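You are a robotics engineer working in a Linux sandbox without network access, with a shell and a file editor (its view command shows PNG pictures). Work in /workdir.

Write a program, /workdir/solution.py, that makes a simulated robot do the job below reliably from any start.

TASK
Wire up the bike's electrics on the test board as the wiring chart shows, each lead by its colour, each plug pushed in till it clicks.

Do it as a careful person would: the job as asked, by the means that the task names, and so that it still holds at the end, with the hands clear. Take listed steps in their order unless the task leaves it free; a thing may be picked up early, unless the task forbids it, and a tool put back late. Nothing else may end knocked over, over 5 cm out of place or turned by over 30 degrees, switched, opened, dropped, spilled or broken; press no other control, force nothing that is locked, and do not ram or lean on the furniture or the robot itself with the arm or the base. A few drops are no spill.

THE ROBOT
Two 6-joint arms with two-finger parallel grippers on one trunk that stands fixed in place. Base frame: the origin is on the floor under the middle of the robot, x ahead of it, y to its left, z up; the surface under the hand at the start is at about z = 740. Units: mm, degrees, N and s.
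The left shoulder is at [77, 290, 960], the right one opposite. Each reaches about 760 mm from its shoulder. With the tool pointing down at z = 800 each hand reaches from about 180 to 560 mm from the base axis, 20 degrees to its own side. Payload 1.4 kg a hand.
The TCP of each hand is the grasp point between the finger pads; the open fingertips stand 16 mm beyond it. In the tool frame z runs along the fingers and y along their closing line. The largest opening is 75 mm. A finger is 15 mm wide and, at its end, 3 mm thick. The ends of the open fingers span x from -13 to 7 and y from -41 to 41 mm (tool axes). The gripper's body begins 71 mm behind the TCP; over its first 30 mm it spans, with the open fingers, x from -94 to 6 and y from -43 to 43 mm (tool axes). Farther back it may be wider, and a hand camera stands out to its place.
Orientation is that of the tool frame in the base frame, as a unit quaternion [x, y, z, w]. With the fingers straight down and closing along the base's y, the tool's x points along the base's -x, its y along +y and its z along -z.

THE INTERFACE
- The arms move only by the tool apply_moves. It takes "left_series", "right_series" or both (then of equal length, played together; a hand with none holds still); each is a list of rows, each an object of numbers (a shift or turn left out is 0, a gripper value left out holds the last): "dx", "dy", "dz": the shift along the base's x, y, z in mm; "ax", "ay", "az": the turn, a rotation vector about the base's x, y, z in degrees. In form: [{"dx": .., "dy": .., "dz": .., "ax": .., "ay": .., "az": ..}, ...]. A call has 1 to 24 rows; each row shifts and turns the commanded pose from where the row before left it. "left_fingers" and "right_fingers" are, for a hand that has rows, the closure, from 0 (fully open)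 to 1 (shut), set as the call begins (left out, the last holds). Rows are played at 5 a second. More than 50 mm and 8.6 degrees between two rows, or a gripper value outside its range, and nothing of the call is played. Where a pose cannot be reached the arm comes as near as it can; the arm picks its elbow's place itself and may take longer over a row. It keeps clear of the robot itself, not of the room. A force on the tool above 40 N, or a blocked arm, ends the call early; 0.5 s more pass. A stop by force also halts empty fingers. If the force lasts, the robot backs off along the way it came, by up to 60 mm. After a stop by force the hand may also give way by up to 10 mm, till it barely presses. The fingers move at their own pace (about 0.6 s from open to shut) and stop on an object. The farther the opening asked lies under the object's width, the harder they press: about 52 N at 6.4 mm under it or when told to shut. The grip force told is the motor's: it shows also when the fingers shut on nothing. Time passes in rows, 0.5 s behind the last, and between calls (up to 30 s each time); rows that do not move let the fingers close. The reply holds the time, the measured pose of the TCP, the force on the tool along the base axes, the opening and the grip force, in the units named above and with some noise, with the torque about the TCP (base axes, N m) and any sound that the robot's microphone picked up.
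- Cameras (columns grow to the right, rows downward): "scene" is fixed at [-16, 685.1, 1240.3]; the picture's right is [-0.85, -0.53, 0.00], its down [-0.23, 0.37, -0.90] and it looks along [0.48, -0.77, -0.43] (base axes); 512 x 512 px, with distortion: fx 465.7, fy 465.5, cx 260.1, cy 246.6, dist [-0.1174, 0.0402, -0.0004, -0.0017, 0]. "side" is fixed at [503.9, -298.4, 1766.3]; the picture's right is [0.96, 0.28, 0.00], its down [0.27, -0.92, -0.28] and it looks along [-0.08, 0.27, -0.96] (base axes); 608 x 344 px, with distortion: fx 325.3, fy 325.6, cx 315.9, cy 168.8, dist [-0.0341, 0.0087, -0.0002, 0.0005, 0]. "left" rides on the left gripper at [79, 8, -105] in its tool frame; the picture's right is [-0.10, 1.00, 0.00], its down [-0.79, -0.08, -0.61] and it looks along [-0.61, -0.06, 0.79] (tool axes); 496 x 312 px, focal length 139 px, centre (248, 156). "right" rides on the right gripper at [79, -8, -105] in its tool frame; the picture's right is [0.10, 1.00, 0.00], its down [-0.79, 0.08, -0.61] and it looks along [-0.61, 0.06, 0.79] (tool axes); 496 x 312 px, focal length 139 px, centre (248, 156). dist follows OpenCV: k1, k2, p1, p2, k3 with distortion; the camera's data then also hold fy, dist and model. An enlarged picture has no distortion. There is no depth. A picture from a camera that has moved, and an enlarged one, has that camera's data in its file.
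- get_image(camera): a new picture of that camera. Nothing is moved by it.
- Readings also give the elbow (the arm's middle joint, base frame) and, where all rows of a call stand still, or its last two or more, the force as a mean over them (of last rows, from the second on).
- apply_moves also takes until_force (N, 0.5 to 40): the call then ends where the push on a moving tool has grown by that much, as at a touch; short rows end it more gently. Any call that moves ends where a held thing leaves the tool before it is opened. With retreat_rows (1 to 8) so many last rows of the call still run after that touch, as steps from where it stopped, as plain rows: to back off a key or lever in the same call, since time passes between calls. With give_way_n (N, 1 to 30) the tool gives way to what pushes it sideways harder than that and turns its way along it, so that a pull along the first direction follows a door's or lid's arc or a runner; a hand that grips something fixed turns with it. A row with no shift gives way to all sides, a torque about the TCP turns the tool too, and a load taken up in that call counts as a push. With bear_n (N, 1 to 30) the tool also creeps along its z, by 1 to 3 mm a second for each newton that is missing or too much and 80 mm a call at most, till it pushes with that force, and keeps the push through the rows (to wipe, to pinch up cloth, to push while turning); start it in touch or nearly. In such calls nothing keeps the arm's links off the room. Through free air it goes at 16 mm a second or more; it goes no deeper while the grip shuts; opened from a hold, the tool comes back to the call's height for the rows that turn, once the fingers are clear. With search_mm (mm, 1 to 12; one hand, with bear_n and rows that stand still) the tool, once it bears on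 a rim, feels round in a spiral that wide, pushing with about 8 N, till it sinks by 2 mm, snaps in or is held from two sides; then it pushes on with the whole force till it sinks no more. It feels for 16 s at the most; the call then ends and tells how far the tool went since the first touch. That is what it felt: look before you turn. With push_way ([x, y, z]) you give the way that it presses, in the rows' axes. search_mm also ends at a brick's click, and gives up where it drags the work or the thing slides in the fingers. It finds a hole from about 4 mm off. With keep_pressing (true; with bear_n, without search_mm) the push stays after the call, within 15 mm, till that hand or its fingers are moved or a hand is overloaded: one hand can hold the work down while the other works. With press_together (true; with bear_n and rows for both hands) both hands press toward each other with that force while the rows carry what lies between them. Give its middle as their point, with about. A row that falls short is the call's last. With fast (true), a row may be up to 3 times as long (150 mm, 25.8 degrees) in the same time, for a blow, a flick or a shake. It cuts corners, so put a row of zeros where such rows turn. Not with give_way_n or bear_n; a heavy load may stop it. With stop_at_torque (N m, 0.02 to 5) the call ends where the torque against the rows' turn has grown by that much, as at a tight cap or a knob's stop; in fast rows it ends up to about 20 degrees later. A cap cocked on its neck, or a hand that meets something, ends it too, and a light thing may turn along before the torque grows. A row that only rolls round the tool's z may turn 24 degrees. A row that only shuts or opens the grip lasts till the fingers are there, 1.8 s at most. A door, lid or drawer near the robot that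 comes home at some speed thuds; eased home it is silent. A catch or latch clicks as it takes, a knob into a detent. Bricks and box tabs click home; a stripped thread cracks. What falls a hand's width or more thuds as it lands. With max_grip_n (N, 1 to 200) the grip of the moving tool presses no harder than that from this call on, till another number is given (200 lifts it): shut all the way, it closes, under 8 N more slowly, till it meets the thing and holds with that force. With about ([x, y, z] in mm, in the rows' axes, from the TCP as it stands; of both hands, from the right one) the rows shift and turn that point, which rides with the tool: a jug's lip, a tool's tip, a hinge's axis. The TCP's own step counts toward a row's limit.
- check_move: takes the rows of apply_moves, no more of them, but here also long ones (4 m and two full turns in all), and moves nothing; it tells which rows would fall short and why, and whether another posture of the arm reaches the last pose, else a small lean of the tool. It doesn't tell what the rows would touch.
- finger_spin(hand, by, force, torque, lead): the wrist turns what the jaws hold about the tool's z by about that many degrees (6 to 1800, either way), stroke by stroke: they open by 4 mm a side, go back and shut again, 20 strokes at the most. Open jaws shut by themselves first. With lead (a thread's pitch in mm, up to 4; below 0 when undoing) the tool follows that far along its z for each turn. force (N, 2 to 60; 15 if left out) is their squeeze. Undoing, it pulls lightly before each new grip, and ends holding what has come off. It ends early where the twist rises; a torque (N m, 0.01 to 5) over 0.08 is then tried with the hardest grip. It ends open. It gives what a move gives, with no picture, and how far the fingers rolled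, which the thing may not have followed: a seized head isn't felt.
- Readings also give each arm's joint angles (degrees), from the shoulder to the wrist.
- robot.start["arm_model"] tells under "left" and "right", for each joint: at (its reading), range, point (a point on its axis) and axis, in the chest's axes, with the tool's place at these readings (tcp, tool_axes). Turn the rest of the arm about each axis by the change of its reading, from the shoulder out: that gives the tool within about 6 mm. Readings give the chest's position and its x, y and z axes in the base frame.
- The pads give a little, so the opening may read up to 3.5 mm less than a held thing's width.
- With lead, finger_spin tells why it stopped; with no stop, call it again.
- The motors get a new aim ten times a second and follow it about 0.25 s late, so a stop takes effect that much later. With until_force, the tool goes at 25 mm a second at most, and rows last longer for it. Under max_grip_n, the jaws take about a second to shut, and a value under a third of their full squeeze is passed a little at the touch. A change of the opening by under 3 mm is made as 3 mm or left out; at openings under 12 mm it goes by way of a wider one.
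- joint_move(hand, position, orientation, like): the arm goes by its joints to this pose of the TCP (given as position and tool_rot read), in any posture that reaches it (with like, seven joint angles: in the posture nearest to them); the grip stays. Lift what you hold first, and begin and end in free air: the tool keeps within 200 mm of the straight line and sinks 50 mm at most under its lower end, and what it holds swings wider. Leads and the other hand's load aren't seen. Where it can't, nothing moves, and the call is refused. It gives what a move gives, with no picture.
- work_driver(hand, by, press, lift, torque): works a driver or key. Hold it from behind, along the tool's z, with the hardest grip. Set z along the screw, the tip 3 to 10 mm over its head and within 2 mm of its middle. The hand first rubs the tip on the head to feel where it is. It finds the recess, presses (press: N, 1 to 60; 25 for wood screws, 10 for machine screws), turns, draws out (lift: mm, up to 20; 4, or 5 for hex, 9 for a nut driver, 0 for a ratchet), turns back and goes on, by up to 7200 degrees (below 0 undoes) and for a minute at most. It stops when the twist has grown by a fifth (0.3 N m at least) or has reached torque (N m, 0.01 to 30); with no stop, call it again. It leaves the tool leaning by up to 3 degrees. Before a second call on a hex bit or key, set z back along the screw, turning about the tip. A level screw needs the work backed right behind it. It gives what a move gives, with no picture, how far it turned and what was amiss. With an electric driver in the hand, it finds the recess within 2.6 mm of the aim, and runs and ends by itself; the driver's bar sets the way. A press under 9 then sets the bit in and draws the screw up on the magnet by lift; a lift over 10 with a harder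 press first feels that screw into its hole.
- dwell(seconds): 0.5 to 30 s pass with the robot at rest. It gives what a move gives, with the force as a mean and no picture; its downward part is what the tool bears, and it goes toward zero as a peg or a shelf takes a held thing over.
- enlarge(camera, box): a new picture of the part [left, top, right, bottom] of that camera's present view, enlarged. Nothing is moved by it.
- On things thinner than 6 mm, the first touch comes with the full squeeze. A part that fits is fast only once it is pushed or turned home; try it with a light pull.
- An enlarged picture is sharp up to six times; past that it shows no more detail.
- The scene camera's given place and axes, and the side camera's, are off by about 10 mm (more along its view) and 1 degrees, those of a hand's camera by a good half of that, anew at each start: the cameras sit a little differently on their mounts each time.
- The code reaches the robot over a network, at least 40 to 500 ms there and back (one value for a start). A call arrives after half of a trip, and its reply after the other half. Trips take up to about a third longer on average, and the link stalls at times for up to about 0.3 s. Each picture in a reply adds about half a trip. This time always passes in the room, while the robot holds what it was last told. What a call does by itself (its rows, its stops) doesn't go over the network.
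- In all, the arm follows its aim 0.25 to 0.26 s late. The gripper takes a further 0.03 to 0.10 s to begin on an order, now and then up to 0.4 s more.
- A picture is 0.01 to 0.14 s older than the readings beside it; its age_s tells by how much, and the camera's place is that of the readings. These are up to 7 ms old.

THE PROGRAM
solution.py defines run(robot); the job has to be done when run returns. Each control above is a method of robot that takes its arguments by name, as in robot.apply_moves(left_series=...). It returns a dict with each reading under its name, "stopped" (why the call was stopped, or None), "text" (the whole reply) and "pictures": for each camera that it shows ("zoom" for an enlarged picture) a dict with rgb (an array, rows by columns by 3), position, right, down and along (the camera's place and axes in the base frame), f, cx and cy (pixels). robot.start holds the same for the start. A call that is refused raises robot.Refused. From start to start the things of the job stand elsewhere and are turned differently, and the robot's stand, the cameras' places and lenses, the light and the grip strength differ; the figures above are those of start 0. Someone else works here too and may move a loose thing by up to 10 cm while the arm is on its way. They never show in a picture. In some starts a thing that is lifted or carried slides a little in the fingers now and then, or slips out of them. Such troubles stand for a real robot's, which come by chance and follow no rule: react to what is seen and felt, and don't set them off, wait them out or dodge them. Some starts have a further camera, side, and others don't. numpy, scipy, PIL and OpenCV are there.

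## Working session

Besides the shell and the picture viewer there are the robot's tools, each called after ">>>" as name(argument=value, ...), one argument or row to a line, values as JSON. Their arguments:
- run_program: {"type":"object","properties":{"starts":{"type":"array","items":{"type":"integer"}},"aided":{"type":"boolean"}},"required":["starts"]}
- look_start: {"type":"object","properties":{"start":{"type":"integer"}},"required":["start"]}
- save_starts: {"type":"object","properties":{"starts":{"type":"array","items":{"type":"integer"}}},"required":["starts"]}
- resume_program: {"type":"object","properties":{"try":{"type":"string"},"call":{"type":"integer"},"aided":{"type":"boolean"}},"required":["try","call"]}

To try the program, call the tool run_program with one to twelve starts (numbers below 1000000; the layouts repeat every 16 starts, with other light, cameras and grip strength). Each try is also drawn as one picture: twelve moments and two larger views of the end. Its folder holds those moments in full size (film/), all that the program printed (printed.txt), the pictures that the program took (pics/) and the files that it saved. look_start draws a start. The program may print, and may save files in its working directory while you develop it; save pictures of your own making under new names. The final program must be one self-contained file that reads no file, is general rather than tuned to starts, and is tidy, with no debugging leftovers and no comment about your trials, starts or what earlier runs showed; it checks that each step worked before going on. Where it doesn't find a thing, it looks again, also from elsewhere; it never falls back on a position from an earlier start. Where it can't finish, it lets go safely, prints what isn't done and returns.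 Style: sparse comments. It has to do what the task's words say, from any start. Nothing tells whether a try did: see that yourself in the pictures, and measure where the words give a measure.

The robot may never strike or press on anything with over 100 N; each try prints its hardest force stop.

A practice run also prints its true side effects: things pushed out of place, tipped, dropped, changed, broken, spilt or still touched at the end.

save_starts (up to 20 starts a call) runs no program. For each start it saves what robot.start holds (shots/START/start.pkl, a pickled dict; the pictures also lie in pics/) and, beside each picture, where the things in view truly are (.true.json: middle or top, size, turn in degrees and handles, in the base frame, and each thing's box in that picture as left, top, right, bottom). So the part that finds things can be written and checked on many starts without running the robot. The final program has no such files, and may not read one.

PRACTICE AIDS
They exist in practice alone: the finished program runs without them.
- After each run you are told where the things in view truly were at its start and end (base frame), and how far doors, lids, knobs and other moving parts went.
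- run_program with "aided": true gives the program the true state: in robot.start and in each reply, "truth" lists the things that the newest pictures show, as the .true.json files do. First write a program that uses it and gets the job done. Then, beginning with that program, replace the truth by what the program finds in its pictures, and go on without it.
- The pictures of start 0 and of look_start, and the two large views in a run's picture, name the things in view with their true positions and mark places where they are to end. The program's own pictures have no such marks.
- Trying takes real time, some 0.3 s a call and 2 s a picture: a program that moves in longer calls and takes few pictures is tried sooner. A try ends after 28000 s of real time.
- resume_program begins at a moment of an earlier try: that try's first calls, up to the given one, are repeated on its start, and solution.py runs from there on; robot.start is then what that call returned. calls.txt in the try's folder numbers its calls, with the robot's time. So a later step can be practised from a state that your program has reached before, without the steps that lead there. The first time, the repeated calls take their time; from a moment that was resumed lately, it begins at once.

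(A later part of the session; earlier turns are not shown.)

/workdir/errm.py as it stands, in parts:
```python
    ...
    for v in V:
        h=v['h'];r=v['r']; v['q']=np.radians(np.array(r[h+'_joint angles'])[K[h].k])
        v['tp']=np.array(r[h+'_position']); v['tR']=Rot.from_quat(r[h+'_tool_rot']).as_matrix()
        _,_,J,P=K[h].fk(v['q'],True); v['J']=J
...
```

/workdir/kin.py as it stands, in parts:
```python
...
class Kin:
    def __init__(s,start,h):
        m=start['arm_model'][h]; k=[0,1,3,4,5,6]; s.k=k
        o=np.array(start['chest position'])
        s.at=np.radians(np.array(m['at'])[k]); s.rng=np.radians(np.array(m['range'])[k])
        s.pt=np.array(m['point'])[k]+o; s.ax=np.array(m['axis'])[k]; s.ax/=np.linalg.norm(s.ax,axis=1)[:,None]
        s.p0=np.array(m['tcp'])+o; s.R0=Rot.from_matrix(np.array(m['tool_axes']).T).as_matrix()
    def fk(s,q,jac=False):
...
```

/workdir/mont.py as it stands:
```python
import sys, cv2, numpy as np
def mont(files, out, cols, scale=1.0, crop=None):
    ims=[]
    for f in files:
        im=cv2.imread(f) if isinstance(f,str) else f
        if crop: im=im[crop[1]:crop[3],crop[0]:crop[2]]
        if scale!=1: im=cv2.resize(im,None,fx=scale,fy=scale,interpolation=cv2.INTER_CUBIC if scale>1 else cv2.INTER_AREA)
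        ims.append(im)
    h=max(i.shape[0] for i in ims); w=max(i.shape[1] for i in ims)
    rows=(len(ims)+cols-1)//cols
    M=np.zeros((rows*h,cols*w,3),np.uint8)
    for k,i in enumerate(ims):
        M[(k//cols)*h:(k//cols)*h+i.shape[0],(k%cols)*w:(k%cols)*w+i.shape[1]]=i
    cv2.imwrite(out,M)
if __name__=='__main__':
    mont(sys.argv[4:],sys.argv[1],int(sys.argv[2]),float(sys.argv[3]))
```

View /workdir/v/a.png

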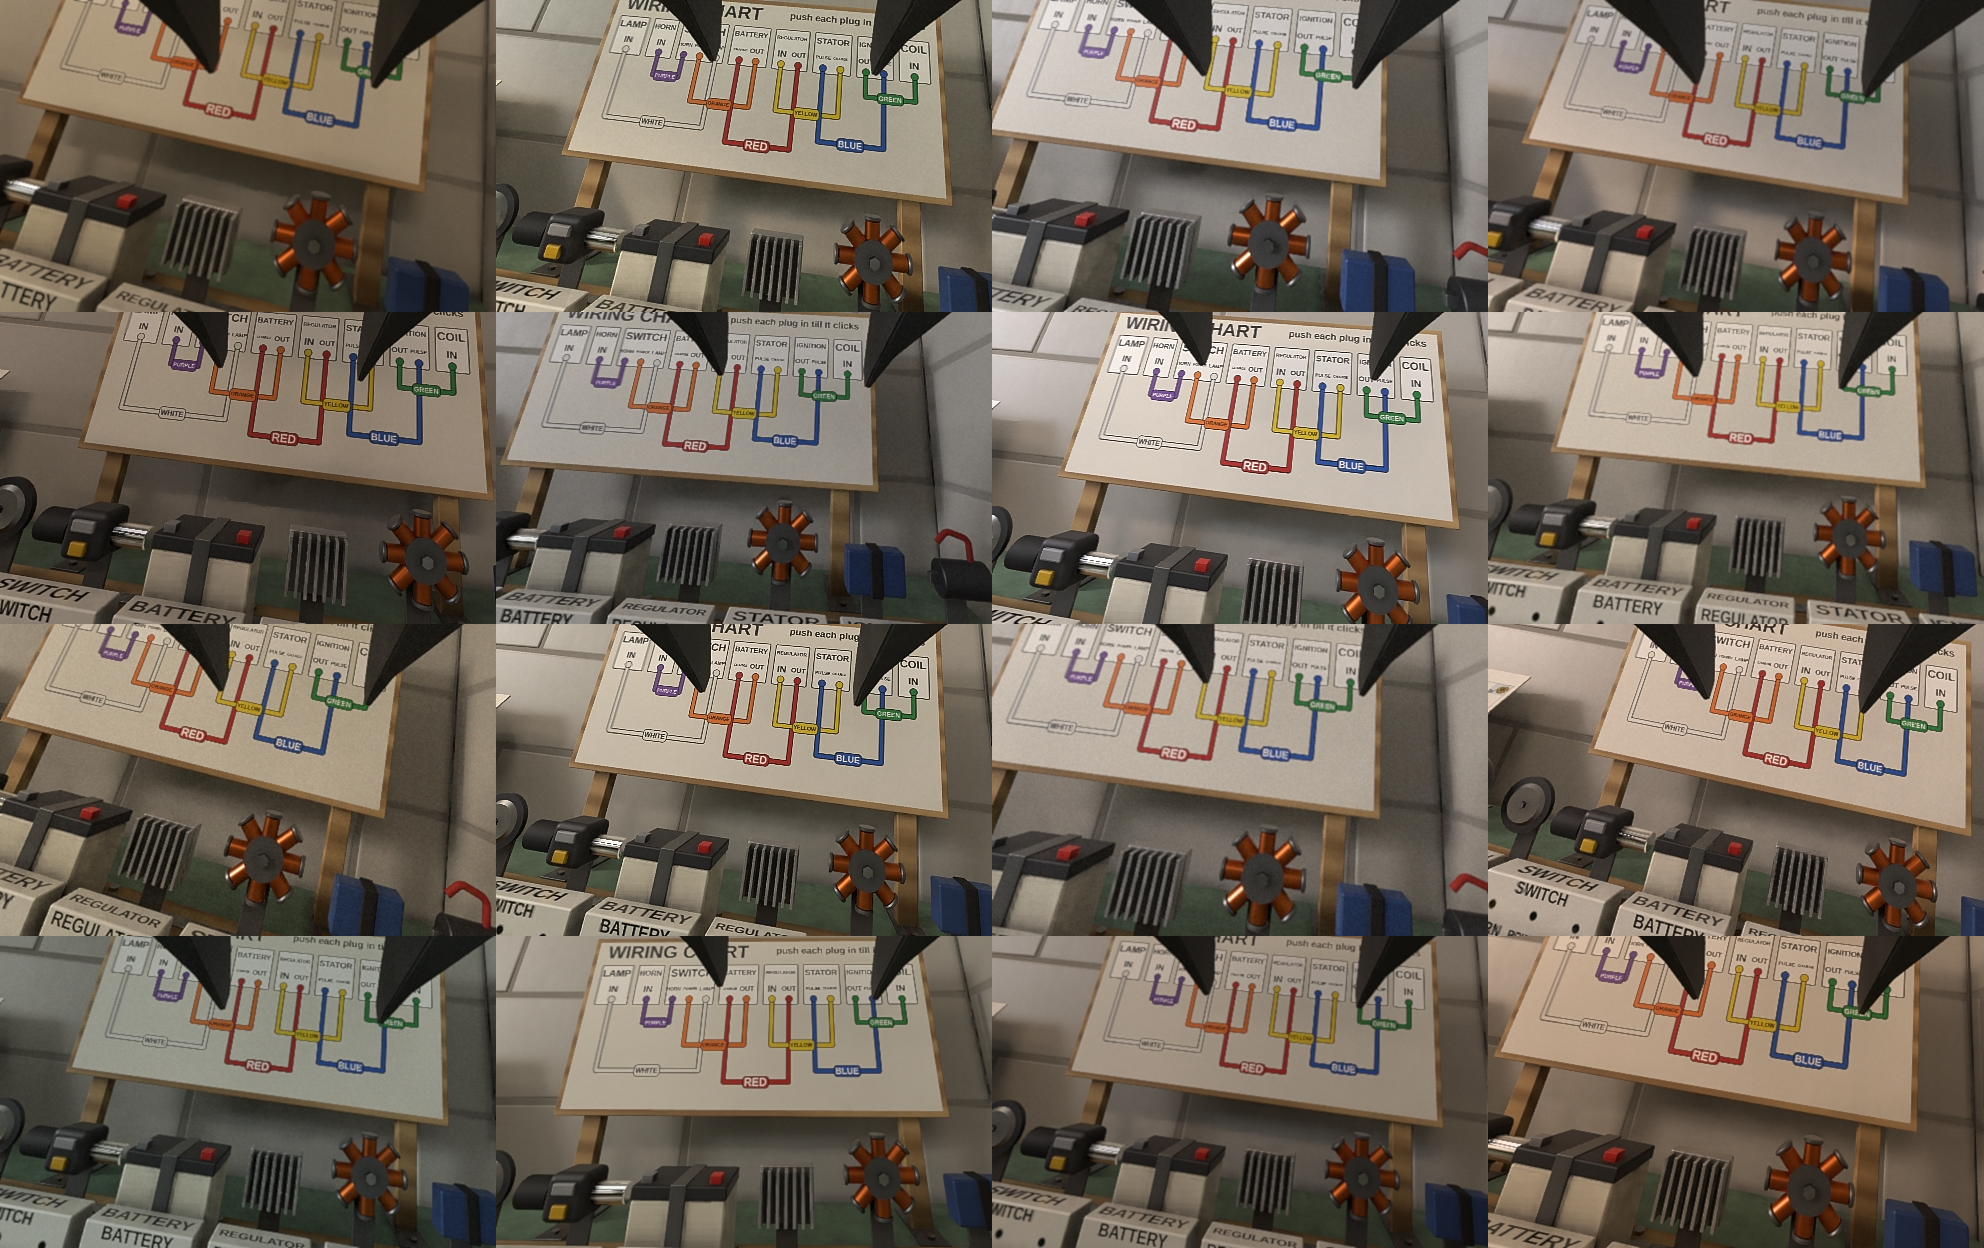

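```bash
cd /workdir
python3 - <<'E'
import pickle,numpy as np
from mont import mont
ims=[]
for s in (0,7,13):
    L=pickle.load(open(f'surv/{s}.pkl','rb'))
    ims+=[np.ascontiguousarray(r['pictures']['zoom']['rgb'][::-1,::-1,::-1]) for k,h,r in L if k=='board' and h=='right'][::-1]
for s in (0,3,8):
    L=pickle.load(open(f'surv/{s}.pkl','rb'))
    ims+=[np.ascontiguousarray(r['pictures']['zoom']['rgb'][::-1,::-1,::-1]) for k,h,r in L if k=='tips' and h=='left']
mont(ims,'v/a.png',3)
E
```

```text
(no output)
```

View /workdir/v/a.png

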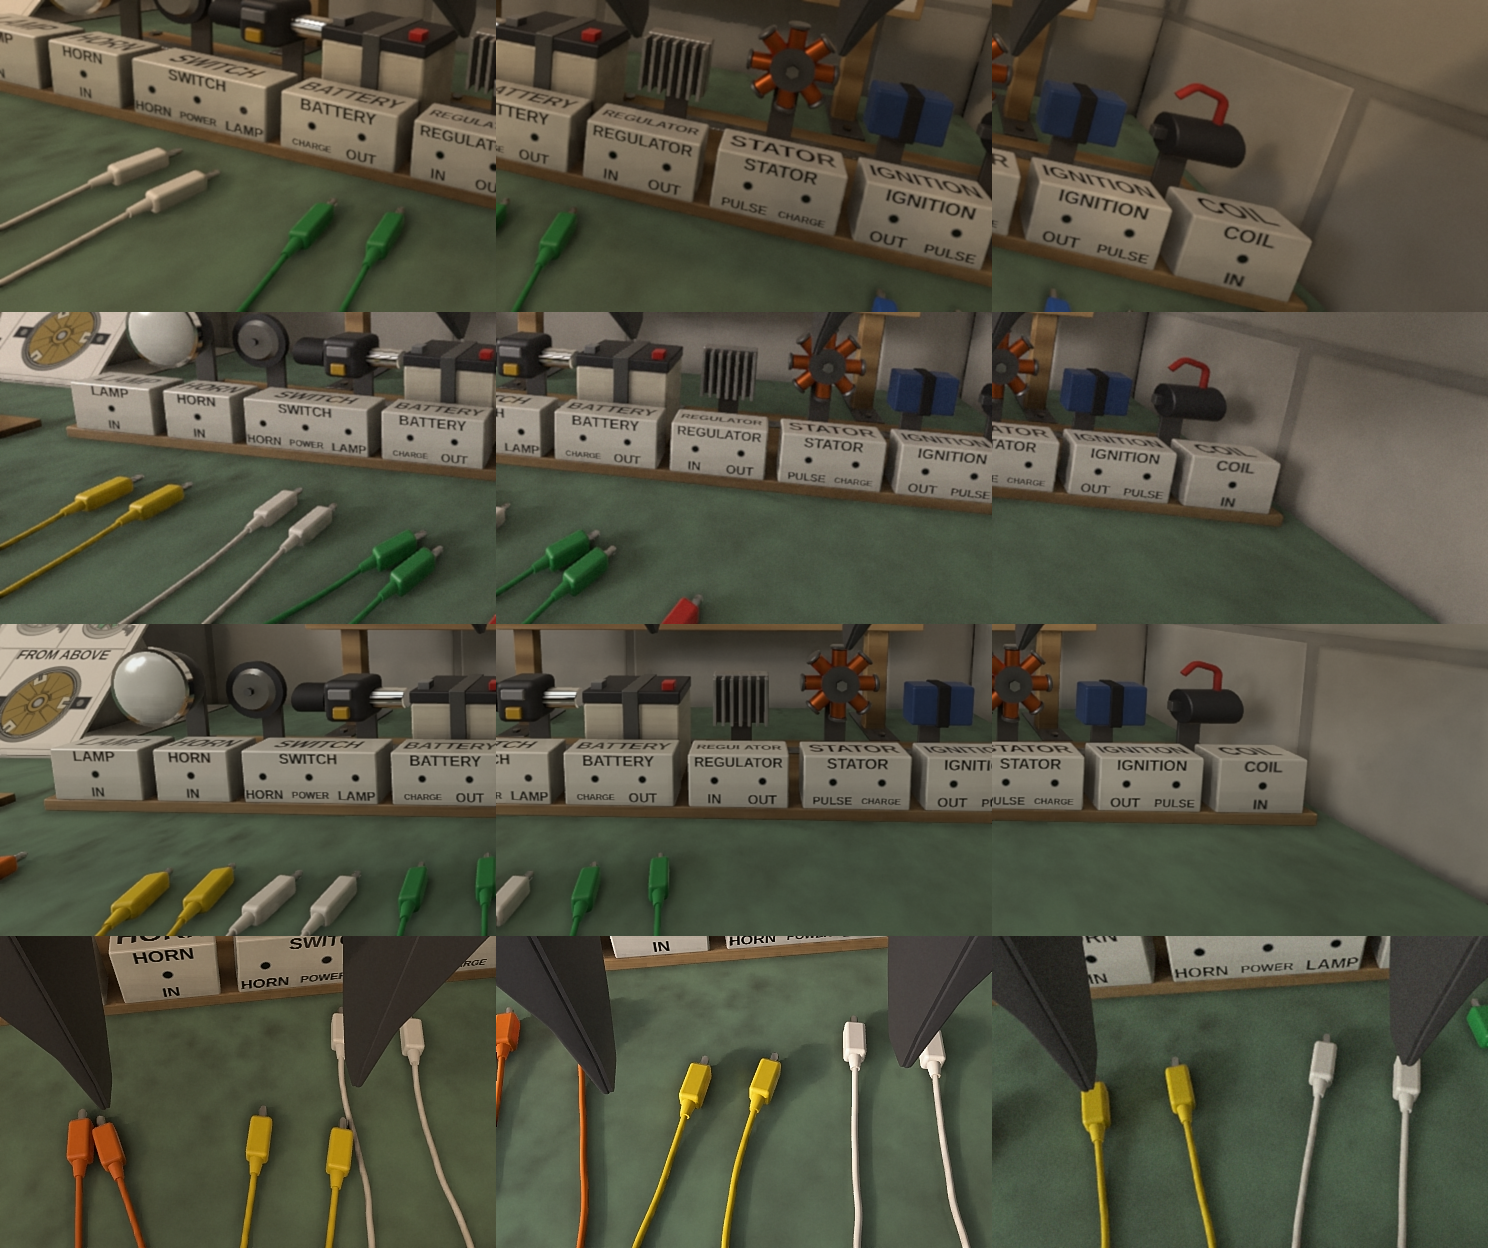

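```bash
cd /workdir; mkdir -p src; cat > src/10_base.py <<'E'
"""Wires the test board: reads the chart, then plugs each lead into the two sockets of its colour."""
import itertools

import cv2
import numpy as np
from scipy import ndimage
from scipy.optimize import least_squares, linear_sum_assignment
from scipy.spatial.transform import Rotation

HANDS = ('left', 'right')
SIDE = {'left': 1, 'right': -1}
UP = np.array([0., 0., 1.])
WIDTH, HEIGHT = 496, 312

# The board: sockets along its front, from the lamp's end.
SOCKETS = np.array([0, 90, 157.75, 200.75, 243.75, 305, 348, 413.25, 456.25, 518.9, 561.9, 624.4, 667.4, 745.])
SOCKET_HEIGHT = 37.
HOLE_RADIUS = 3.25
# The fingertip corner that the hand camera sees outermost: x, y beyond the pad, z (tool frame).
TIP = np.array([4., 1.5, 15.])


def unit(v):
    return v / np.linalg.norm(v, axis=-1, keepdims=True)


def rot(vector):
    return Rotation.from_rotvec(vector).as_matrix()


def rot_log(matrix):
    return Rotation.from_matrix(matrix).as_rotvec()


def turn(axis, degrees):
    return rot(np.eye(3)['xyz'.index(axis)] * np.radians(degrees))


def wrap(degrees):
    return (degrees + 180) % 360 - 180


def heading(v):
    return np.degrees(np.arctan2(v[1], v[0]))


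def way(degrees):
    return np.array([np.cos(np.radians(degrees)), np.sin(np.radians(degrees)), 0.])


def pose(position, axes):
    out = np.zeros(np.shape(axes)[:-2] + (4, 4))
    out[..., :3, :3], out[..., :3, 3], out[..., 3, 3] = axes, position, 1
    return out


def nudge(six):
    return pose(six[:3], rot(np.radians(six[3:6])))


def inverse(frame):
    return np.linalg.inv(frame)


def apply(frame, points):
    return np.asarray(points, float) @ frame[:3, :3].T + frame[:3, 3]


def tool(position, yaw, tilt, lean=0.):
    """Tool pose with the fingers tilted from straight down toward the heading yaw, and leaned to its left."""
    return pose(position, turn('z', yaw) @ turn('x', lean) @ turn('y', -tilt) @ np.diag([-1., 1., -1.]))


def sample(image, points):
    flat = np.asarray(points, np.float32).reshape(-1, 2) - np.float32(.5)
    count = len(flat)
    grid = np.zeros((-(-count // 512) * 512, 2), np.float32)
    grid[:count] = flat
    out = cv2.remap(image, grid.reshape(-1, 512, 2), None, cv2.INTER_LINEAR, borderMode=cv2.BORDER_REPLICATE)
    return out.reshape((-1,) + image.shape[2:])[:count].reshape(np.shape(points)[:-1] + image.shape[2:])


def inside(points, margin=0):
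    return ((points > margin) & (points < [WIDTH - margin, HEIGHT - margin])).all(-1)


class Chain:
    """Kinematics of one arm."""
    JOINTS = [0, 1, 3, 4, 5, 6]

    def __init__(self, start, hand):
        model, origin = start['arm_model'][hand], np.array(start['chest position'])
        self.at = np.radians(model['at'])[self.JOINTS]
        self.range = np.radians(model['range'])[self.JOINTS]
        self.point = np.array(model['point'])[self.JOINTS] + origin
        self.axis = unit(np.array(model['axis'])[self.JOINTS])
        self.cross = np.array([np.cross(np.eye(3), a) for a in self.axis])
        self.home = pose(model['tcp'] + origin, Rotation.from_matrix(np.transpose(model['tool_axes'])).as_matrix())

    def links(self, q):
        angle = (np.asarray(q) - self.at)[..., None, None]
        axes = np.eye(3) + np.sin(angle) * self.cross + (1 - np.cos(angle)) * (self.cross @ self.cross)
        frames = pose(self.point - (axes @ self.point[..., None])[..., 0], axes)
        for j in range(1, 6):
            frames[..., j, :, :] = frames[..., j - 1, :, :] @ frames[..., j, :, :]
        return frames

    def forward(self, q):
        return self.links(q)[..., 5, :, :] @ self.home

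    def joints(self, q):
        frames = self.links(q)
        return (np.einsum('jab,jb->ja', frames[:, :3, :3], self.point) + frames[:, :3, 3],
                np.einsum('jab,jb->ja', frames[:, :3, :3], self.axis), frames[5] @ self.home)

    def solve(self, target, q=None):
        """Joint angles for a pose, and by how much they miss it."""
        q = np.radians([20., 25, 100, 50, 90, 0]) if q is None else q
        weight = np.array([1, 1, 1, 200, 200, 200.])
        for _ in range(40):
            points, axes, now = self.joints(q)
            error = np.r_[target[:3, 3] - now[:3, 3], rot_log(target[:3, :3] @ now[:3, :3].T)] * weight
            if np.linalg.norm(error) < .2:
                break
            jac = np.r_[np.cross(axes, now[:3, 3] - points).T, axes.T] * weight[:, None]
            step = jac.T @ np.linalg.solve(jac @ jac.T + 100 * np.eye(6), error)
            q = np.clip(q + step * min(1, .4 / np.abs(step).max()), *self.range.T)
        return q, np.linalg.norm(error)


class Geometry:
    """What one arm's readings mean: joint offsets, a tool offset and the camera's seat."""
    SPREAD = np.array([1., 1, 1, 2.5, 2.5, 2.5] + [1.5, 1.5, 1.5, .5, .5, .5] + [7, 7, 9, .6, .6, .6])

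    def __init__(self, start, hand):
        self.hand, self.chain = hand, Chain(start, hand)
        self.errors = np.zeros(18)
        self.mount = None

    def true_tool(self, read, q, errors=None):
        e = self.errors if errors is None else errors
        return self.chain.forward(q + np.radians(e[:6])) @ inverse(self.chain.forward(q)) @ read @ nudge(e[6:12])

    def seat(self, errors=None):
        e = self.errors if errors is None else errors
        return pose(self.mount[:3, 3] + e[12:15], rot(np.radians(e[15:])) @ self.mount[:3, :3])


class View:
    """A hand camera's picture with the arm's state."""

    def __init__(self, picture, geometry, reading):
        hand = geometry.hand
        self.geometry, self.rgb = geometry, np.asarray(picture['rgb'])
        self.f, self.centre = picture['f'], np.array([picture['cx'], picture['cy']])
        self.q = np.radians(reading[hand + '_joint angles'])[Chain.JOINTS]
        self.opening = reading[hand + '_grip_width']
        axes = Rotation.from_matrix(np.c_[picture['right'], picture['down'], picture['along']]).as_matrix()
        given = pose(picture['position'], axes)
        if geometry.mount is None:
            geometry.mount = inverse(read_pose(reading, hand)) @ given
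        self.read = given @ inverse(geometry.mount)
        self.holes, self.tips = {}, None
        self.update()

    def update(self):
        self.tool = self.geometry.true_tool(self.read, self.q)
        self.camera = self.tool @ self.geometry.seat()

    def project(self, points):
        local = (np.asarray(points) - self.camera[:3, 3]) @ self.camera[:3, :3]
        return local[..., :2] / np.maximum(local[..., 2:], 1.) * self.f + self.centre

    def scale(self, point):
        return self.f / max((point - self.camera[:3, 3]) @ self.camera[:3, 2], 1.)

    def flat(self, pixels):
        return (np.asarray(pixels, float) - self.centre) / self.f

    def rays(self, pixels):
        xy = self.flat(pixels)
        return np.concatenate([xy, np.ones_like(xy[..., :1])], -1) @ self.camera[:3, :3].T

    def on_level(self, pixels, z):
        rays = self.rays(pixels)
        return self.camera[:3, 3] + rays * (z - self.camera[2, 3]) / np.minimum(rays[..., 2:], -1e-3)

    def grey(self):
        return cv2.cvtColor(self.rgb, cv2.COLOR_RGB2GRAY).astype(np.float32)


def read_pose(reading, hand):
    return pose(reading[hand + '_position'], Rotation.from_quat(reading[hand + '_tool_rot']).as_matrix())
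E
cat > src/20_board.py <<'E'


def find_holes(view, radii):
    """Dark round spots on an evenly bright ground, as pixel positions."""
    grey = cv2.GaussianBlur(view.grey(), (0, 0), .7)
    best = np.zeros_like(grey)
    size, level = np.zeros_like(grey), np.zeros_like(grey)
    for radius in radii:
        smooth = cv2.GaussianBlur(grey, (0, 0), radius * .3)
        ring = []
        for angle in np.arange(16) * np.pi / 8:
            shift = np.float32([[1, 0, (1.7 * radius + 2) * np.cos(angle)], [0, 1, (1.4 * radius + 1.5) * np.sin(angle)]])
            ring.append(cv2.warpAffine(smooth, shift, (WIDTH, HEIGHT)))
        low, high = np.min(ring, 0), np.max(ring, 0)
        core = cv2.GaussianBlur(grey, (0, 0), radius * .45)
        score = (low - core - .7 * (high - low)) / (high + 15)
        better = score > best
        best[better], size[better], level[better] = score[better], radius, np.mean(ring, 0)[better]
    found = []
    for v, u in zip(*np.nonzero((best > .12) & (best == cv2.dilate(best, np.ones((9, 9)))))):
        reach = 1.5 * size[v, u] + 1.5
        offsets = np.stack(np.meshgrid(*[np.linspace(-reach, reach, 21)] * 2), -1)
        offsets = offsets[np.linalg.norm(offsets, axis=-1) <= reach]
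        centre = np.array([u + .5, v + .5])
        for _ in range(3):
            depth = level[v, u] - sample(grey, centre + offsets)
            weight = np.clip(depth / depth.max() - .3, 0, .4)
            centre = centre + weight @ offsets / weight.sum()
        found.append(centre)
    return np.reshape(found, (-1, 2))


def find_tips(view):
    """Both fingertips against a bright ground, or None."""
    grey = cv2.GaussianBlur(view.grey(), (0, 0), .8)
    scale = view.scale(view.tool[:3, 3])
    tips = []
    for sign in (-1, 1):
        body = view.project(apply(view.tool, [-12, sign * (view.opening / 2 + 8), -12]))
        expected = view.project(apply(view.tool, tip_point(sign, view.opening)))
        near = np.linalg.norm(pixel_grid() - expected, axis=-1) < 24 * scale
        dark, bright = np.percentile(grey[near], [4, 60])
        if bright < 1.5 * dark + 10:
            return None
        mask = (grey < dark + .4 * (bright - dark)).astype(np.uint8)
        thick = cv2.morphologyEx(mask, cv2.MORPH_OPEN, disc(.9 * scale))
        labels, count = ndimage.label(thick)
        lower = np.linalg.norm(pixel_grid() - body, axis=-1) < 22 * scale
        if not count or not (labels[lower] > 0).any():
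            return None
        finger = labels == np.bincount(labels[lower & (labels > 0)]).argmax()
        points = pixel_grid()[finger & near]
        if len(points) < 20:
            return None
        outward = unit(expected - body)
        reach = points @ outward
        tips.append(points[reach > reach.max() - 1.5 * scale].mean(0))
    return np.array(tips)


def tip_point(sign, opening):
    return np.array([TIP[0], sign * (opening / 2 + TIP[1]), TIP[2]])


def pixel_grid():
    return np.stack(np.meshgrid(np.arange(WIDTH) + .5, np.arange(HEIGHT) + .5), -1)


def disc(radius):
    return cv2.getStructuringElement(cv2.MORPH_ELLIPSE, (2 * int(round(radius)) + 1,) * 2)


def match_row(views):
    """Tells which spot is which socket, in pictures taken from one place. True if that is certain."""
    spots = [(view, pixel) for view in views for pixel in find_holes(view, (2.2, 3, 4.2))]
    spots = [(view, pixel) for view, pixel in spots if 330 < view.on_level(pixel, 777)[0] < 800]
    if len(spots) < 9:
        return False
    flat = np.array([view.flat(pixel) for view, pixel in spots])
    lines = [(flat[i], unit(flat[j] - flat[i])) for i, j in itertools.permutations(range(len(flat)), 2)
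             if flat[i, 0] - flat[j, 0] > .4]
    if not lines:
        return False
    offside = [np.abs((flat - origin) @ [along[1], -along[0]]) for origin, along in lines]
    line = int(np.argmax([np.maximum(.005 - d, 0).sum() for d in offside]))
    members = np.nonzero(offside[line] < .005)[0]
    place = (flat[members] - lines[line][0]) @ lines[line][1]
    distinct = np.sort(place)
    distinct = distinct[np.r_[True, np.diff(distinct) > .01]]
    if len(distinct) < 9:
        return False
    triples = SOCKETS[list(itertools.combinations(range(len(SOCKETS)), 3))] / 500
    best = (0, None)
    for picks in itertools.product((0, 1, 2), (len(distinct) // 2 - 1, len(distinct) // 2), (-3, -2, -1)):
        t = np.broadcast_to(distinct[list(picks)], triples.shape)
        a, b, c = np.linalg.solve(np.stack([triples, np.ones_like(t), -triples * t], -1), t[..., None])[..., 0].T
        expected = (a[:, None] * SOCKETS / 500 + b[:, None]) / (c[:, None] * SOCKETS / 500 + 1)
        score = np.maximum(1 - (np.abs(expected[..., None] - distinct).min(-1) / .007) ** 2, 0).sum(1) * (np.abs(c) < .4)
        if score.max() > best[0]:
            best = score.max(), expected[score.argmax()]
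    if best[0] < 9.5:
        return False
    for index, t in zip(members, place):
        socket = int(np.abs(best[1] - t).argmin())
        if abs(best[1][socket] - t) < .007:
            spots[index][0].holes[socket] = spots[index][1]
    return True


class World:
    """The board's pose and both arms' errors, fitted to all sightings of sockets and fingertips."""

    def __init__(self, geometries):
        self.geometries, self.views = geometries, []
        self.board = None

    @property
    def table(self):
        return self.board[2] - SOCKET_HEIGHT

    @property
    def facing(self):
        return self.board[3]

    def sockets(self, board=None):
        board = self.board if board is None else board
        return board[:3] + np.outer(SOCKETS - SOCKETS[-1] / 2, way(board[3] - 90))

    def frame(self):
        """Origin on the bench under the middle of the board's front; x into the board."""
        return pose([*self.board[:2], self.table], turn('z', self.facing))

    def sight(self, view, tolerance=12.):
        """Adds the sockets that a picture shows, given the fit so far."""
        sockets = self.sockets()
        expected = view.project(sockets)
        visible = np.nonzero(inside(expected, -30))[0]
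        if not len(visible):
            return
        scales = np.array([view.scale(sockets[i]) for i in visible])
        spots = find_holes(view, HOLE_RADIUS * np.geomspace(.8 * scales.min(), scales.max(), 3))
        if not len(spots):
            return
        gaps = (spots[None] - expected[visible, None]) / scales[:, None, None]
        shifts = gaps[np.linalg.norm(gaps, axis=-1) < tolerance]
        if not len(shifts):
            return
        fits = [np.linalg.norm(gaps - shift, axis=-1) for shift in shifts]
        limit = 1.5 + .15 * tolerance
        miss = fits[int(np.argmax([np.maximum(limit - m.min(1), 0).sum() - .05 * np.linalg.norm(s) for m, s in zip(fits, shifts)]))]
        view.holes = {int(i): spots[m.argmin()] for i, m in zip(visible, miss) if m.min() < limit}
        self.views.append(view)

    def fit(self):
        if self.board is None:
            seen = [(SOCKETS[i] - SOCKETS[-1] / 2, v.on_level(p, 777)) for v in self.views for i, p in v.holes.items()]
            along, middle = np.polyfit([s for s, _ in seen], [p for _, p in seen], 1)
            self.board = np.r_[middle, heading(along) + 90]
        groups = [[v for v in self.views if v.geometry is g and (v.holes or v.tips is not None)] for g in self.geometries]
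        data = []
        for views in groups:
            rows = [(n, i, *v.flat(p), v.f, len(v.holes)) for n, v in enumerate(views) for i, p in v.holes.items()]
            tips = [(*tip_point(s, v.opening), *v.flat(p)) for v in views if v.tips is not None for s, p in zip((-1, 1), v.tips)]
            data.append((np.reshape([v.read for v in views], (-1, 4, 4)), np.reshape([v.q for v in views], (-1, 6)),
                         np.reshape(rows, (-1, 6)), np.reshape(tips, (-1, 5))))

        def misses(x):
            sockets, out = self.sockets(x[:4]), []
            for geometry, errors, (read, q, rows, tips) in zip(self.geometries, x[4:].reshape(2, -1), data):
                if not len(read):
                    continue
                seat, owner = geometry.seat(errors), rows[:, 0].astype(int)
                cameras = (geometry.true_tool(read, q, errors) @ seat)[owner]
                local = np.einsum('na,nab->nb', sockets[rows[:, 1].astype(int)] - cameras[:, :3, 3], cameras[:, :3, :3])
                miss = local[:, :2] / local[:, 2:] - rows[:, 2:4]
                # Play in the joints shifts all of a picture's spots together.
                shared = np.stack([np.bincount(owner, m, len(read))[owner] for m in miss.T], 1) / rows[:, 5:]
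                out += [(miss - shared) / (.3 / rows[:, 4:5] + .0008), shared / (.003 * np.sqrt(rows[:, 5:]))]
                local = apply(inverse(seat), tips[:, :3])
                out.append((local[:, :2] / local[:, 2:] - tips[:, 3:]) / .002)
            out = np.concatenate([o.ravel() for o in out])
            out = out / (1 + (out / 3) ** 2) ** .25
            return np.r_[out, x[4:] / np.tile(Geometry.SPREAD, 2), (x[2] - SOCKET_HEIGHT - 740) / 2]

        result = least_squares(misses, np.r_[self.board, *[g.errors for g in self.geometries]], method='lm', ftol=1e-4)
        self.board, self.misses = result.x[:4], result.fun
        for geometry, errors in zip(self.geometries, result.x[4:].reshape(2, -1)):
            geometry.errors = errors
        for view in self.views:
            view.update()
E
cat > lib.py <<'E'
import glob as _g
exec(''.join(open(f).read() for f in sorted(_g.glob('/workdir/src/*.py'))))
import pickle,json
from mont import mont
np.set_printoptions(precision=2,suppress=True,linewidth=220)
def load_survey(s):
    L=pickle.load(open(f'/workdir/surv/{s}.pkl','rb')); st=L[0][2]
    G={h:Geometry(st,h) for h in HANDS}; V=[]
    for k,h,r in L[1:]:
        if k=='move': last=r
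        else:
            v=View(list(r['pictures'].values())[0],G[h],last); v.tag=k; v.h=h; V.append(v)
    return G,V
def calib_survey(s):
    G,V=load_survey(s); W=World([G[h] for h in HANDS]); ok=[]
    for v in V:
        if v.tag=='chart':
            v.tips=find_tips(v)
            if v.tips is not None: W.views.append(v)
    for h in HANDS:
        B=[v for v in V if v.tag=='board' and v.h==h]; ok.append(match_row(B)); W.views+=B
    W.fit()
    for v in V:
        if v.tag in('cal','tips','top'):
            v.update(); W.sight(v); W.fit()
    for v in V: v.update()
    return W,V,ok
def up(v): return np.ascontiguousarray(v[::-1,::-1,::-1])
E
cat > t1.py <<'E'
from lib import *
import time
ims=[];E=[];R_=[]
for s in range(16):
    t=time.time(); W,V,ok=calib_survey(s)
    print(s,ok,W.board,[len(v.holes) for v in W.views],'rms %.2f'%np.std(W.misses),'%.1fs'%(time.time()-t))
    E+=[g.errors for g in W.geometries]
    res=np.full(14,np.nan); D={}
    for v in W.views:
        if len(v.holes)>1:
            d={i:(v.project(W.sockets()[i])-p)/v.scale(W.sockets()[i]) for i,p in v.holes.items()}; m=np.mean(list(d.values()),0)
            for i in d: D.setdefault(i,[]).append((d[i]-m)[0])
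    for i in D: res[i]=np.median(D[i])
    R_.append(res)
    for v in V:
        if v.tag=='chart' and s<8:
            im=v.rgb.copy()
            if v.tips is not None:
                for p in v.tips: cv2.circle(im,tuple(p.astype(int)),2,(255,0,255),-1)
            ims.append(up(im)[:150])
print(np.array(R_)); print(np.mean(E,0)); print(np.std(E,0))
mont(ims,'v/a.png',4)
E
python3 t1.py
```

```text
0 [True, True] [475.76 -51.86 773.96  -0.92] [0, 0, 8, 7, 2, 2, 7, 7, 3, 2, 8, 1, 3, 7, 6, 6, 4, 4, 6, 8] rms 0.46 1.5s
1 [True, True] [546.07 -95.87 770.77  -0.21] [0, 0, 10, 6, 1, 4, 8, 7, 6, 11, 2, 7, 6, 6, 5, 7, 5, 8] rms 0.50 1.5s
2 [True, True] [505.77  10.9  770.69   0.71] [0, 0, 7, 6, 3, 2, 6, 8, 3, 7, 4, 7, 7, 7, 3, 5, 1] rms 0.85 1.5s
3 [True, True] [542.2  -53.24 772.37  -0.98] [0, 0, 9, 7, 1, 2, 8, 8, 5, 5, 3, 8, 7, 7, 3, 5, 7, 5] rms 0.47 1.5s
4 [True, True] [ 481.35 -138.06  774.75    0.82] [0, 0, 8, 5, 0, 4, 8, 6, 1, 3, 5, 11, 1, 6, 6, 5, 7, 7, 6, 10] rms 0.49 1.5s
5 [True, True] [535.71   9.49 772.41   0.81] [0, 0, 8, 8, 2, 2, 7, 8, 6, 4, 4, 7, 7, 6, 4, 7, 9, 8] rms 0.46 1.3s
6 [True, True] [541.88 -78.22 773.04   1.91] [0, 0, 9, 6, 1, 4, 8, 7, 6, 6, 2, 6, 6, 4, 5, 6, 7, 8] rms 0.48 1.4s
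7 [True, True] [532.92 -89.07 772.73   0.43] [0, 0, 9, 6, 1, 3, 9, 7, 6, 8, 2, 4, 6, 5, 5, 6, 6, 6] rms 0.44 1.4s
8 [True, True] [482.9   -2.5  773.1   -0.92] [0, 0, 6, 6, 2, 1, 6, 8, 3, 3, 7, 6, 3, 6, 7, 8, 3, 5, 7, 9] rms 0.52 1.5s
9 [True, True] [530.51 -77.12 773.8    1.82] [0, 0, 10, 6, 1, 3, 8, 7, 4, 6, 2, 4, 6, 4, 4, 4, 6, 8] rms 0.47 1.5s
10 [True, True] [486.28   3.48 772.96  -0.21] [0, 0, 7, 6, 2, 2, 6, 7, 3, 3, 7, 8, 3, 6, 7, 7, 2, 6, 7, 8] rms 0.47 1.5s
11 [True, True] [ 533.13 -150.53  771.53   -0.45] [0, 0, 9, 5, 0, 4, 8, 6, 7, 9, 1, 7, 6, 5, 6, 5, 5, 8] rms 0.50 1.5s
12 [True, True] [ 534.46 -100.08  773.23   -0.62] [0, 0, 9, 6, 1, 3, 8, 7, 6, 8, 1, 7, 7, 7, 5, 5, 5, 6] rms 0.47 1.5s
13 [True, True] [534.49 -73.09 773.2    2.5 ] [0, 0, 9, 5, 1, 4, 8, 7, 3, 3, 1, 3, 7, 4, 5, 6, 5, 8] rms 0.55 1.4s
14 [True, True] [534.91 -85.19 774.11   0.82] [0, 0, 9, 6, 1, 3, 8, 7, 6, 9, 1, 5, 8, 6, 5, 5, 6, 7] rms 0.35 1.4s
15 [True, True] [483.89 -55.6  774.83  -1.53] [0, 0, 8, 7, 2, 2, 7, 7, 3, 2, 2, 9, 3, 7, 7, 7, 4, 5, 6, 7] rms 0.48 1.5s
[[-0.15  0.22 -0.11 -0.1   0.   -0.09  0.04  0.01  0.18  0.03  0.05  0.02 -0.08 -1.61]
 [-0.1   0.1  -0.16  0.03  0.08 -0.24 -0.    0.09  0.15 -0.05 -0.09  0.09  0.2  -2.24]
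 [-0.23  0.29  0.05  0.03 -0.05 -0.14 -0.03 -0.17 -0.08 -0.11 -0.02  0.09  0.28   nan]
 [-0.29  0.2  -0.    0.02  0.09 -0.02 -0.03 -0.05  0.06 -0.06  0.07 -0.   -0.01   nan]
 [-0.34  0.03 -0.08 -0.03  0.13  0.04  0.08 -0.07  0.07 -0.06  0.1   0.25  0.38 -2.2 ]
 [-0.26  0.24 -0.08  0.02  0.01 -0.04  0.06 -0.17 -0.05  0.1   0.14  0.22  0.22 -1.75]
 [-0.35  0.27 -0.04  0.01  0.01 -0.06 -0.   -0.01 -0.05 -0.   -0.03  0.04  0.29 -2.91]
 [-0.15  0.07 -0.03 -0.    0.13 -0.06  0.1   0.11  0.07 -0.13 -0.05 -0.01 -0.11   nan]
 [-0.2   0.21 -0.11  0.    0.03 -0.04  0.02 -0.01  0.08  0.23  0.2   0.12  0.25 -2.06]
 [-0.17  0.23  0.    0.07  0.04 -0.06  0.02 -0.1   0.1  -0.12 -0.1   0.01  0.14 -2.05]
 [-0.17  0.29 -0.02 -0.01 -0.09 -0.14  0.01 -0.    0.08  0.28  0.2   0.07  0.02 -2.03]
 [-0.23  0.1   0.04 -0.02 -0.01 -0.02  0.06 -0.13  0.08 -0.15 -0.08  0.04  0.04 -2.05]
 [-0.25  0.18  0.03  0.02  0.09 -0.08  0.04 -0.09 -0.09 -0.08 -0.07  0.01  0.14   nan]
 [-0.51  0.18  0.05  0.05  0.12 -0.1   0.08 -0.13 -0.05 -0.07 -0.03  0.04  0.1    nan]
 [-0.13  0.1  -0.12 -0.02  0.06 -0.09  0.11  0.11  0.15  0.05 -0.06 -0.04 -0.04   nan]
 [-0.33  0.21 -0.01  0.02  0.02 -0.03  0.11 -0.03  0.15 -0.05  0.01  0.03 -0.01 -2.43]]
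[ 0.06  0.78  0.03  0.69 -0.11  0.13  0.77  0.33 -2.57  0.03  0.   -0.08 -2.04 -0.23  1.89  0.16 -0.08 -0.26]
[1.18 0.5  0.42 1.92 1.43 2.3  0.94 2.03 0.81 0.17 0.2  0.21 6.37 3.72 7.8  0.38 0.3  0.53]
```

```bash
cd /workdir; sed -i 's/667.4, 745.\])/667.4, 742.3])/; s/\[0, 90, 157.75/[0, 90.3, 157.8/' src/10_base.py; cat > t2.py <<'E'
from lib import *
ims=[];C={}
for s in range(16):
    W,V,ok=calib_survey(s); pickle.dump((W.board,[g.errors for g in W.geometries]),open(f'surv/cal{s}.pkl','wb'))
    for v in V:
        if v.tag=='top':
            if s in(0,2,3,7,12,15): ims.append(up(v.rgb))
    for h in HANDS:
        wh=[]
        for v in W.views:
            if v.h==h:
                for i in v.holes:
                    P=W.sockets()[i]+np.array([[0,9,0],[0,-9,0]]); wh+=list(sample(v.rgb,v.project(P)))
        wh=np.median(wh,0); m=np.median([v for v in V if v.tag=='top' and v.h==h][0].rgb[40:200,150:350].reshape(-1,3),0)
        print(s,h,wh,wh/wh[1],m,m/m[1],(m/m[1])/(wh/wh[1]))
mont(ims,'v/a.png',4)
E
python3 t2.py
```

```text
0 left [140.5 124.  101.5] [1.13 1.   0.82] [83. 87. 62.] [0.95 1.   0.71] [0.84 1.   0.87]
0 right [125.5 113.5  94.5] [1.11 1.   0.83] [67. 70. 52.] [0.96 1.   0.74] [0.87 1.   0.89]
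1 left [185.  165.  140.5] [1.12 1.   0.85] [91. 96. 69.] [0.95 1.   0.72] [0.85 1.   0.84]
1 right [175.  166.  146.5] [1.05 1.   0.88] [65. 73. 55.] [0.89 1.   0.75] [0.84 1.   0.85]
2 left [182.5 173.  165. ] [1.05 1.   0.95] [83. 95. 78.] [0.87 1.   0.82] [0.83 1.   0.86]
2 right [166. 163. 158.] [1.02 1.   0.97] [64. 74. 64.] [0.86 1.   0.86] [0.85 1.   0.89]
3 left [183. 171. 156.] [1.07 1.   0.91] [ 97. 108.  86.] [0.9 1.  0.8] [0.84 1.   0.87]
3 right [183.5 170.  157. ] [1.08 1.   0.92] [78. 81. 67.] [0.96 1.   0.83] [0.89 1.   0.9 ]
4 left [145.  129.5 116.5] [1.12 1.   0.9 ] [68. 73. 57.] [0.93 1.   0.78] [0.83 1.   0.87]
4 right [136.  125.5 111. ] [1.08 1.   0.88] [71. 77. 59.] [0.92 1.   0.77] [0.85 1.   0.87]
5 left [151. 148. 141.] [1.02 1.   0.95] [77. 90. 73.] [0.86 1.   0.81] [0.84 1.   0.85]
5 right [139.  138.  132.5] [1.01 1.   0.96] [54. 64. 53.] [0.84 1.   0.83] [0.84 1.   0.86]
6 left [168.  155.  145.5] [1.08 1.   0.94] [101. 110.  89.] [0.92 1.   0.81] [0.85 1.   0.86]
6 right [160. 156. 149.] [1.03 1.   0.96] [79. 89. 74.] [0.89 1.   0.83] [0.87 1.   0.87]
7 left [172.  150.5 133. ] [1.14 1.   0.88] [83. 85. 64.] [0.98 1.   0.75] [0.85 1.   0.85]
7 right [152.  145.  131.5] [1.05 1.   0.91] [60. 66. 52.] [0.91 1.   0.79] [0.87 1.   0.87]
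8 left [149.  146.  131.5] [1.02 1.   0.9 ] [69. 82. 63.] [0.84 1.   0.77] [0.82 1.   0.85]
8 right [161. 150. 130.] [1.07 1.   0.87] [55. 61. 46.] [0.9  1.   0.75] [0.84 1.   0.87]
9 left [146.  138.5 123.5] [1.05 1.   0.89] [82. 91. 71.] [0.9  1.   0.78] [0.85 1.   0.87]
9 right [152.5 145.  130. ] [1.05 1.   0.9 ] [77. 87. 68.] [0.89 1.   0.78] [0.84 1.   0.87]
10 left [157.  143.5 125.5] [1.09 1.   0.87] [76. 83. 62.] [0.92 1.   0.75] [0.84 1.   0.85]
10 right [143.5 137.5 128. ] [1.04 1.   0.93] [63. 71. 58.] [0.89 1.   0.82] [0.85 1.   0.88]
11 left [178.5 167.5 152. ] [1.07 1.   0.91] [ 93. 104.  82.] [0.89 1.   0.79] [0.84 1.   0.87]
11 right [175.  159.5 145. ] [1.1  1.   0.91] [82. 87. 68.] [0.94 1.   0.78] [0.86 1.   0.86]
12 left [116.5 115.  102.5] [1.01 1.   0.89] [51. 60. 44.] [0.85 1.   0.73] [0.84 1.   0.82]
12 right [143.  147.5 137. ] [0.97 1.   0.93] [55. 67. 54.] [0.82 1.   0.81] [0.85 1.   0.87]
13 left [160. 149. 134.] [1.07 1.   0.9 ] [88. 97. 77.] [0.91 1.   0.79] [0.84 1.   0.88]
13 right [135.  129.5 115. ] [1.04 1.   0.89] [63. 71. 55.] [0.89 1.   0.77] [0.85 1.   0.87]
14 left [147. 138. 122.] [1.07 1.   0.88] [85. 92. 71.] [0.92 1.   0.77] [0.87 1.   0.87]
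14 right [130.  121.  107.5] [1.07 1.   0.89] [57. 62. 47.] [0.92 1.   0.76] [0.86 1.   0.85]
15 left [149. 138. 119.] [1.08 1.   0.86] [71. 79. 58.] [0.9  1.   0.73] [0.83 1.   0.85]
15 right [142.  124.5 104. ] [1.14 1.   0.84] [68. 69. 51.] [0.99 1.   0.74] [0.86 1.   0.88]
```

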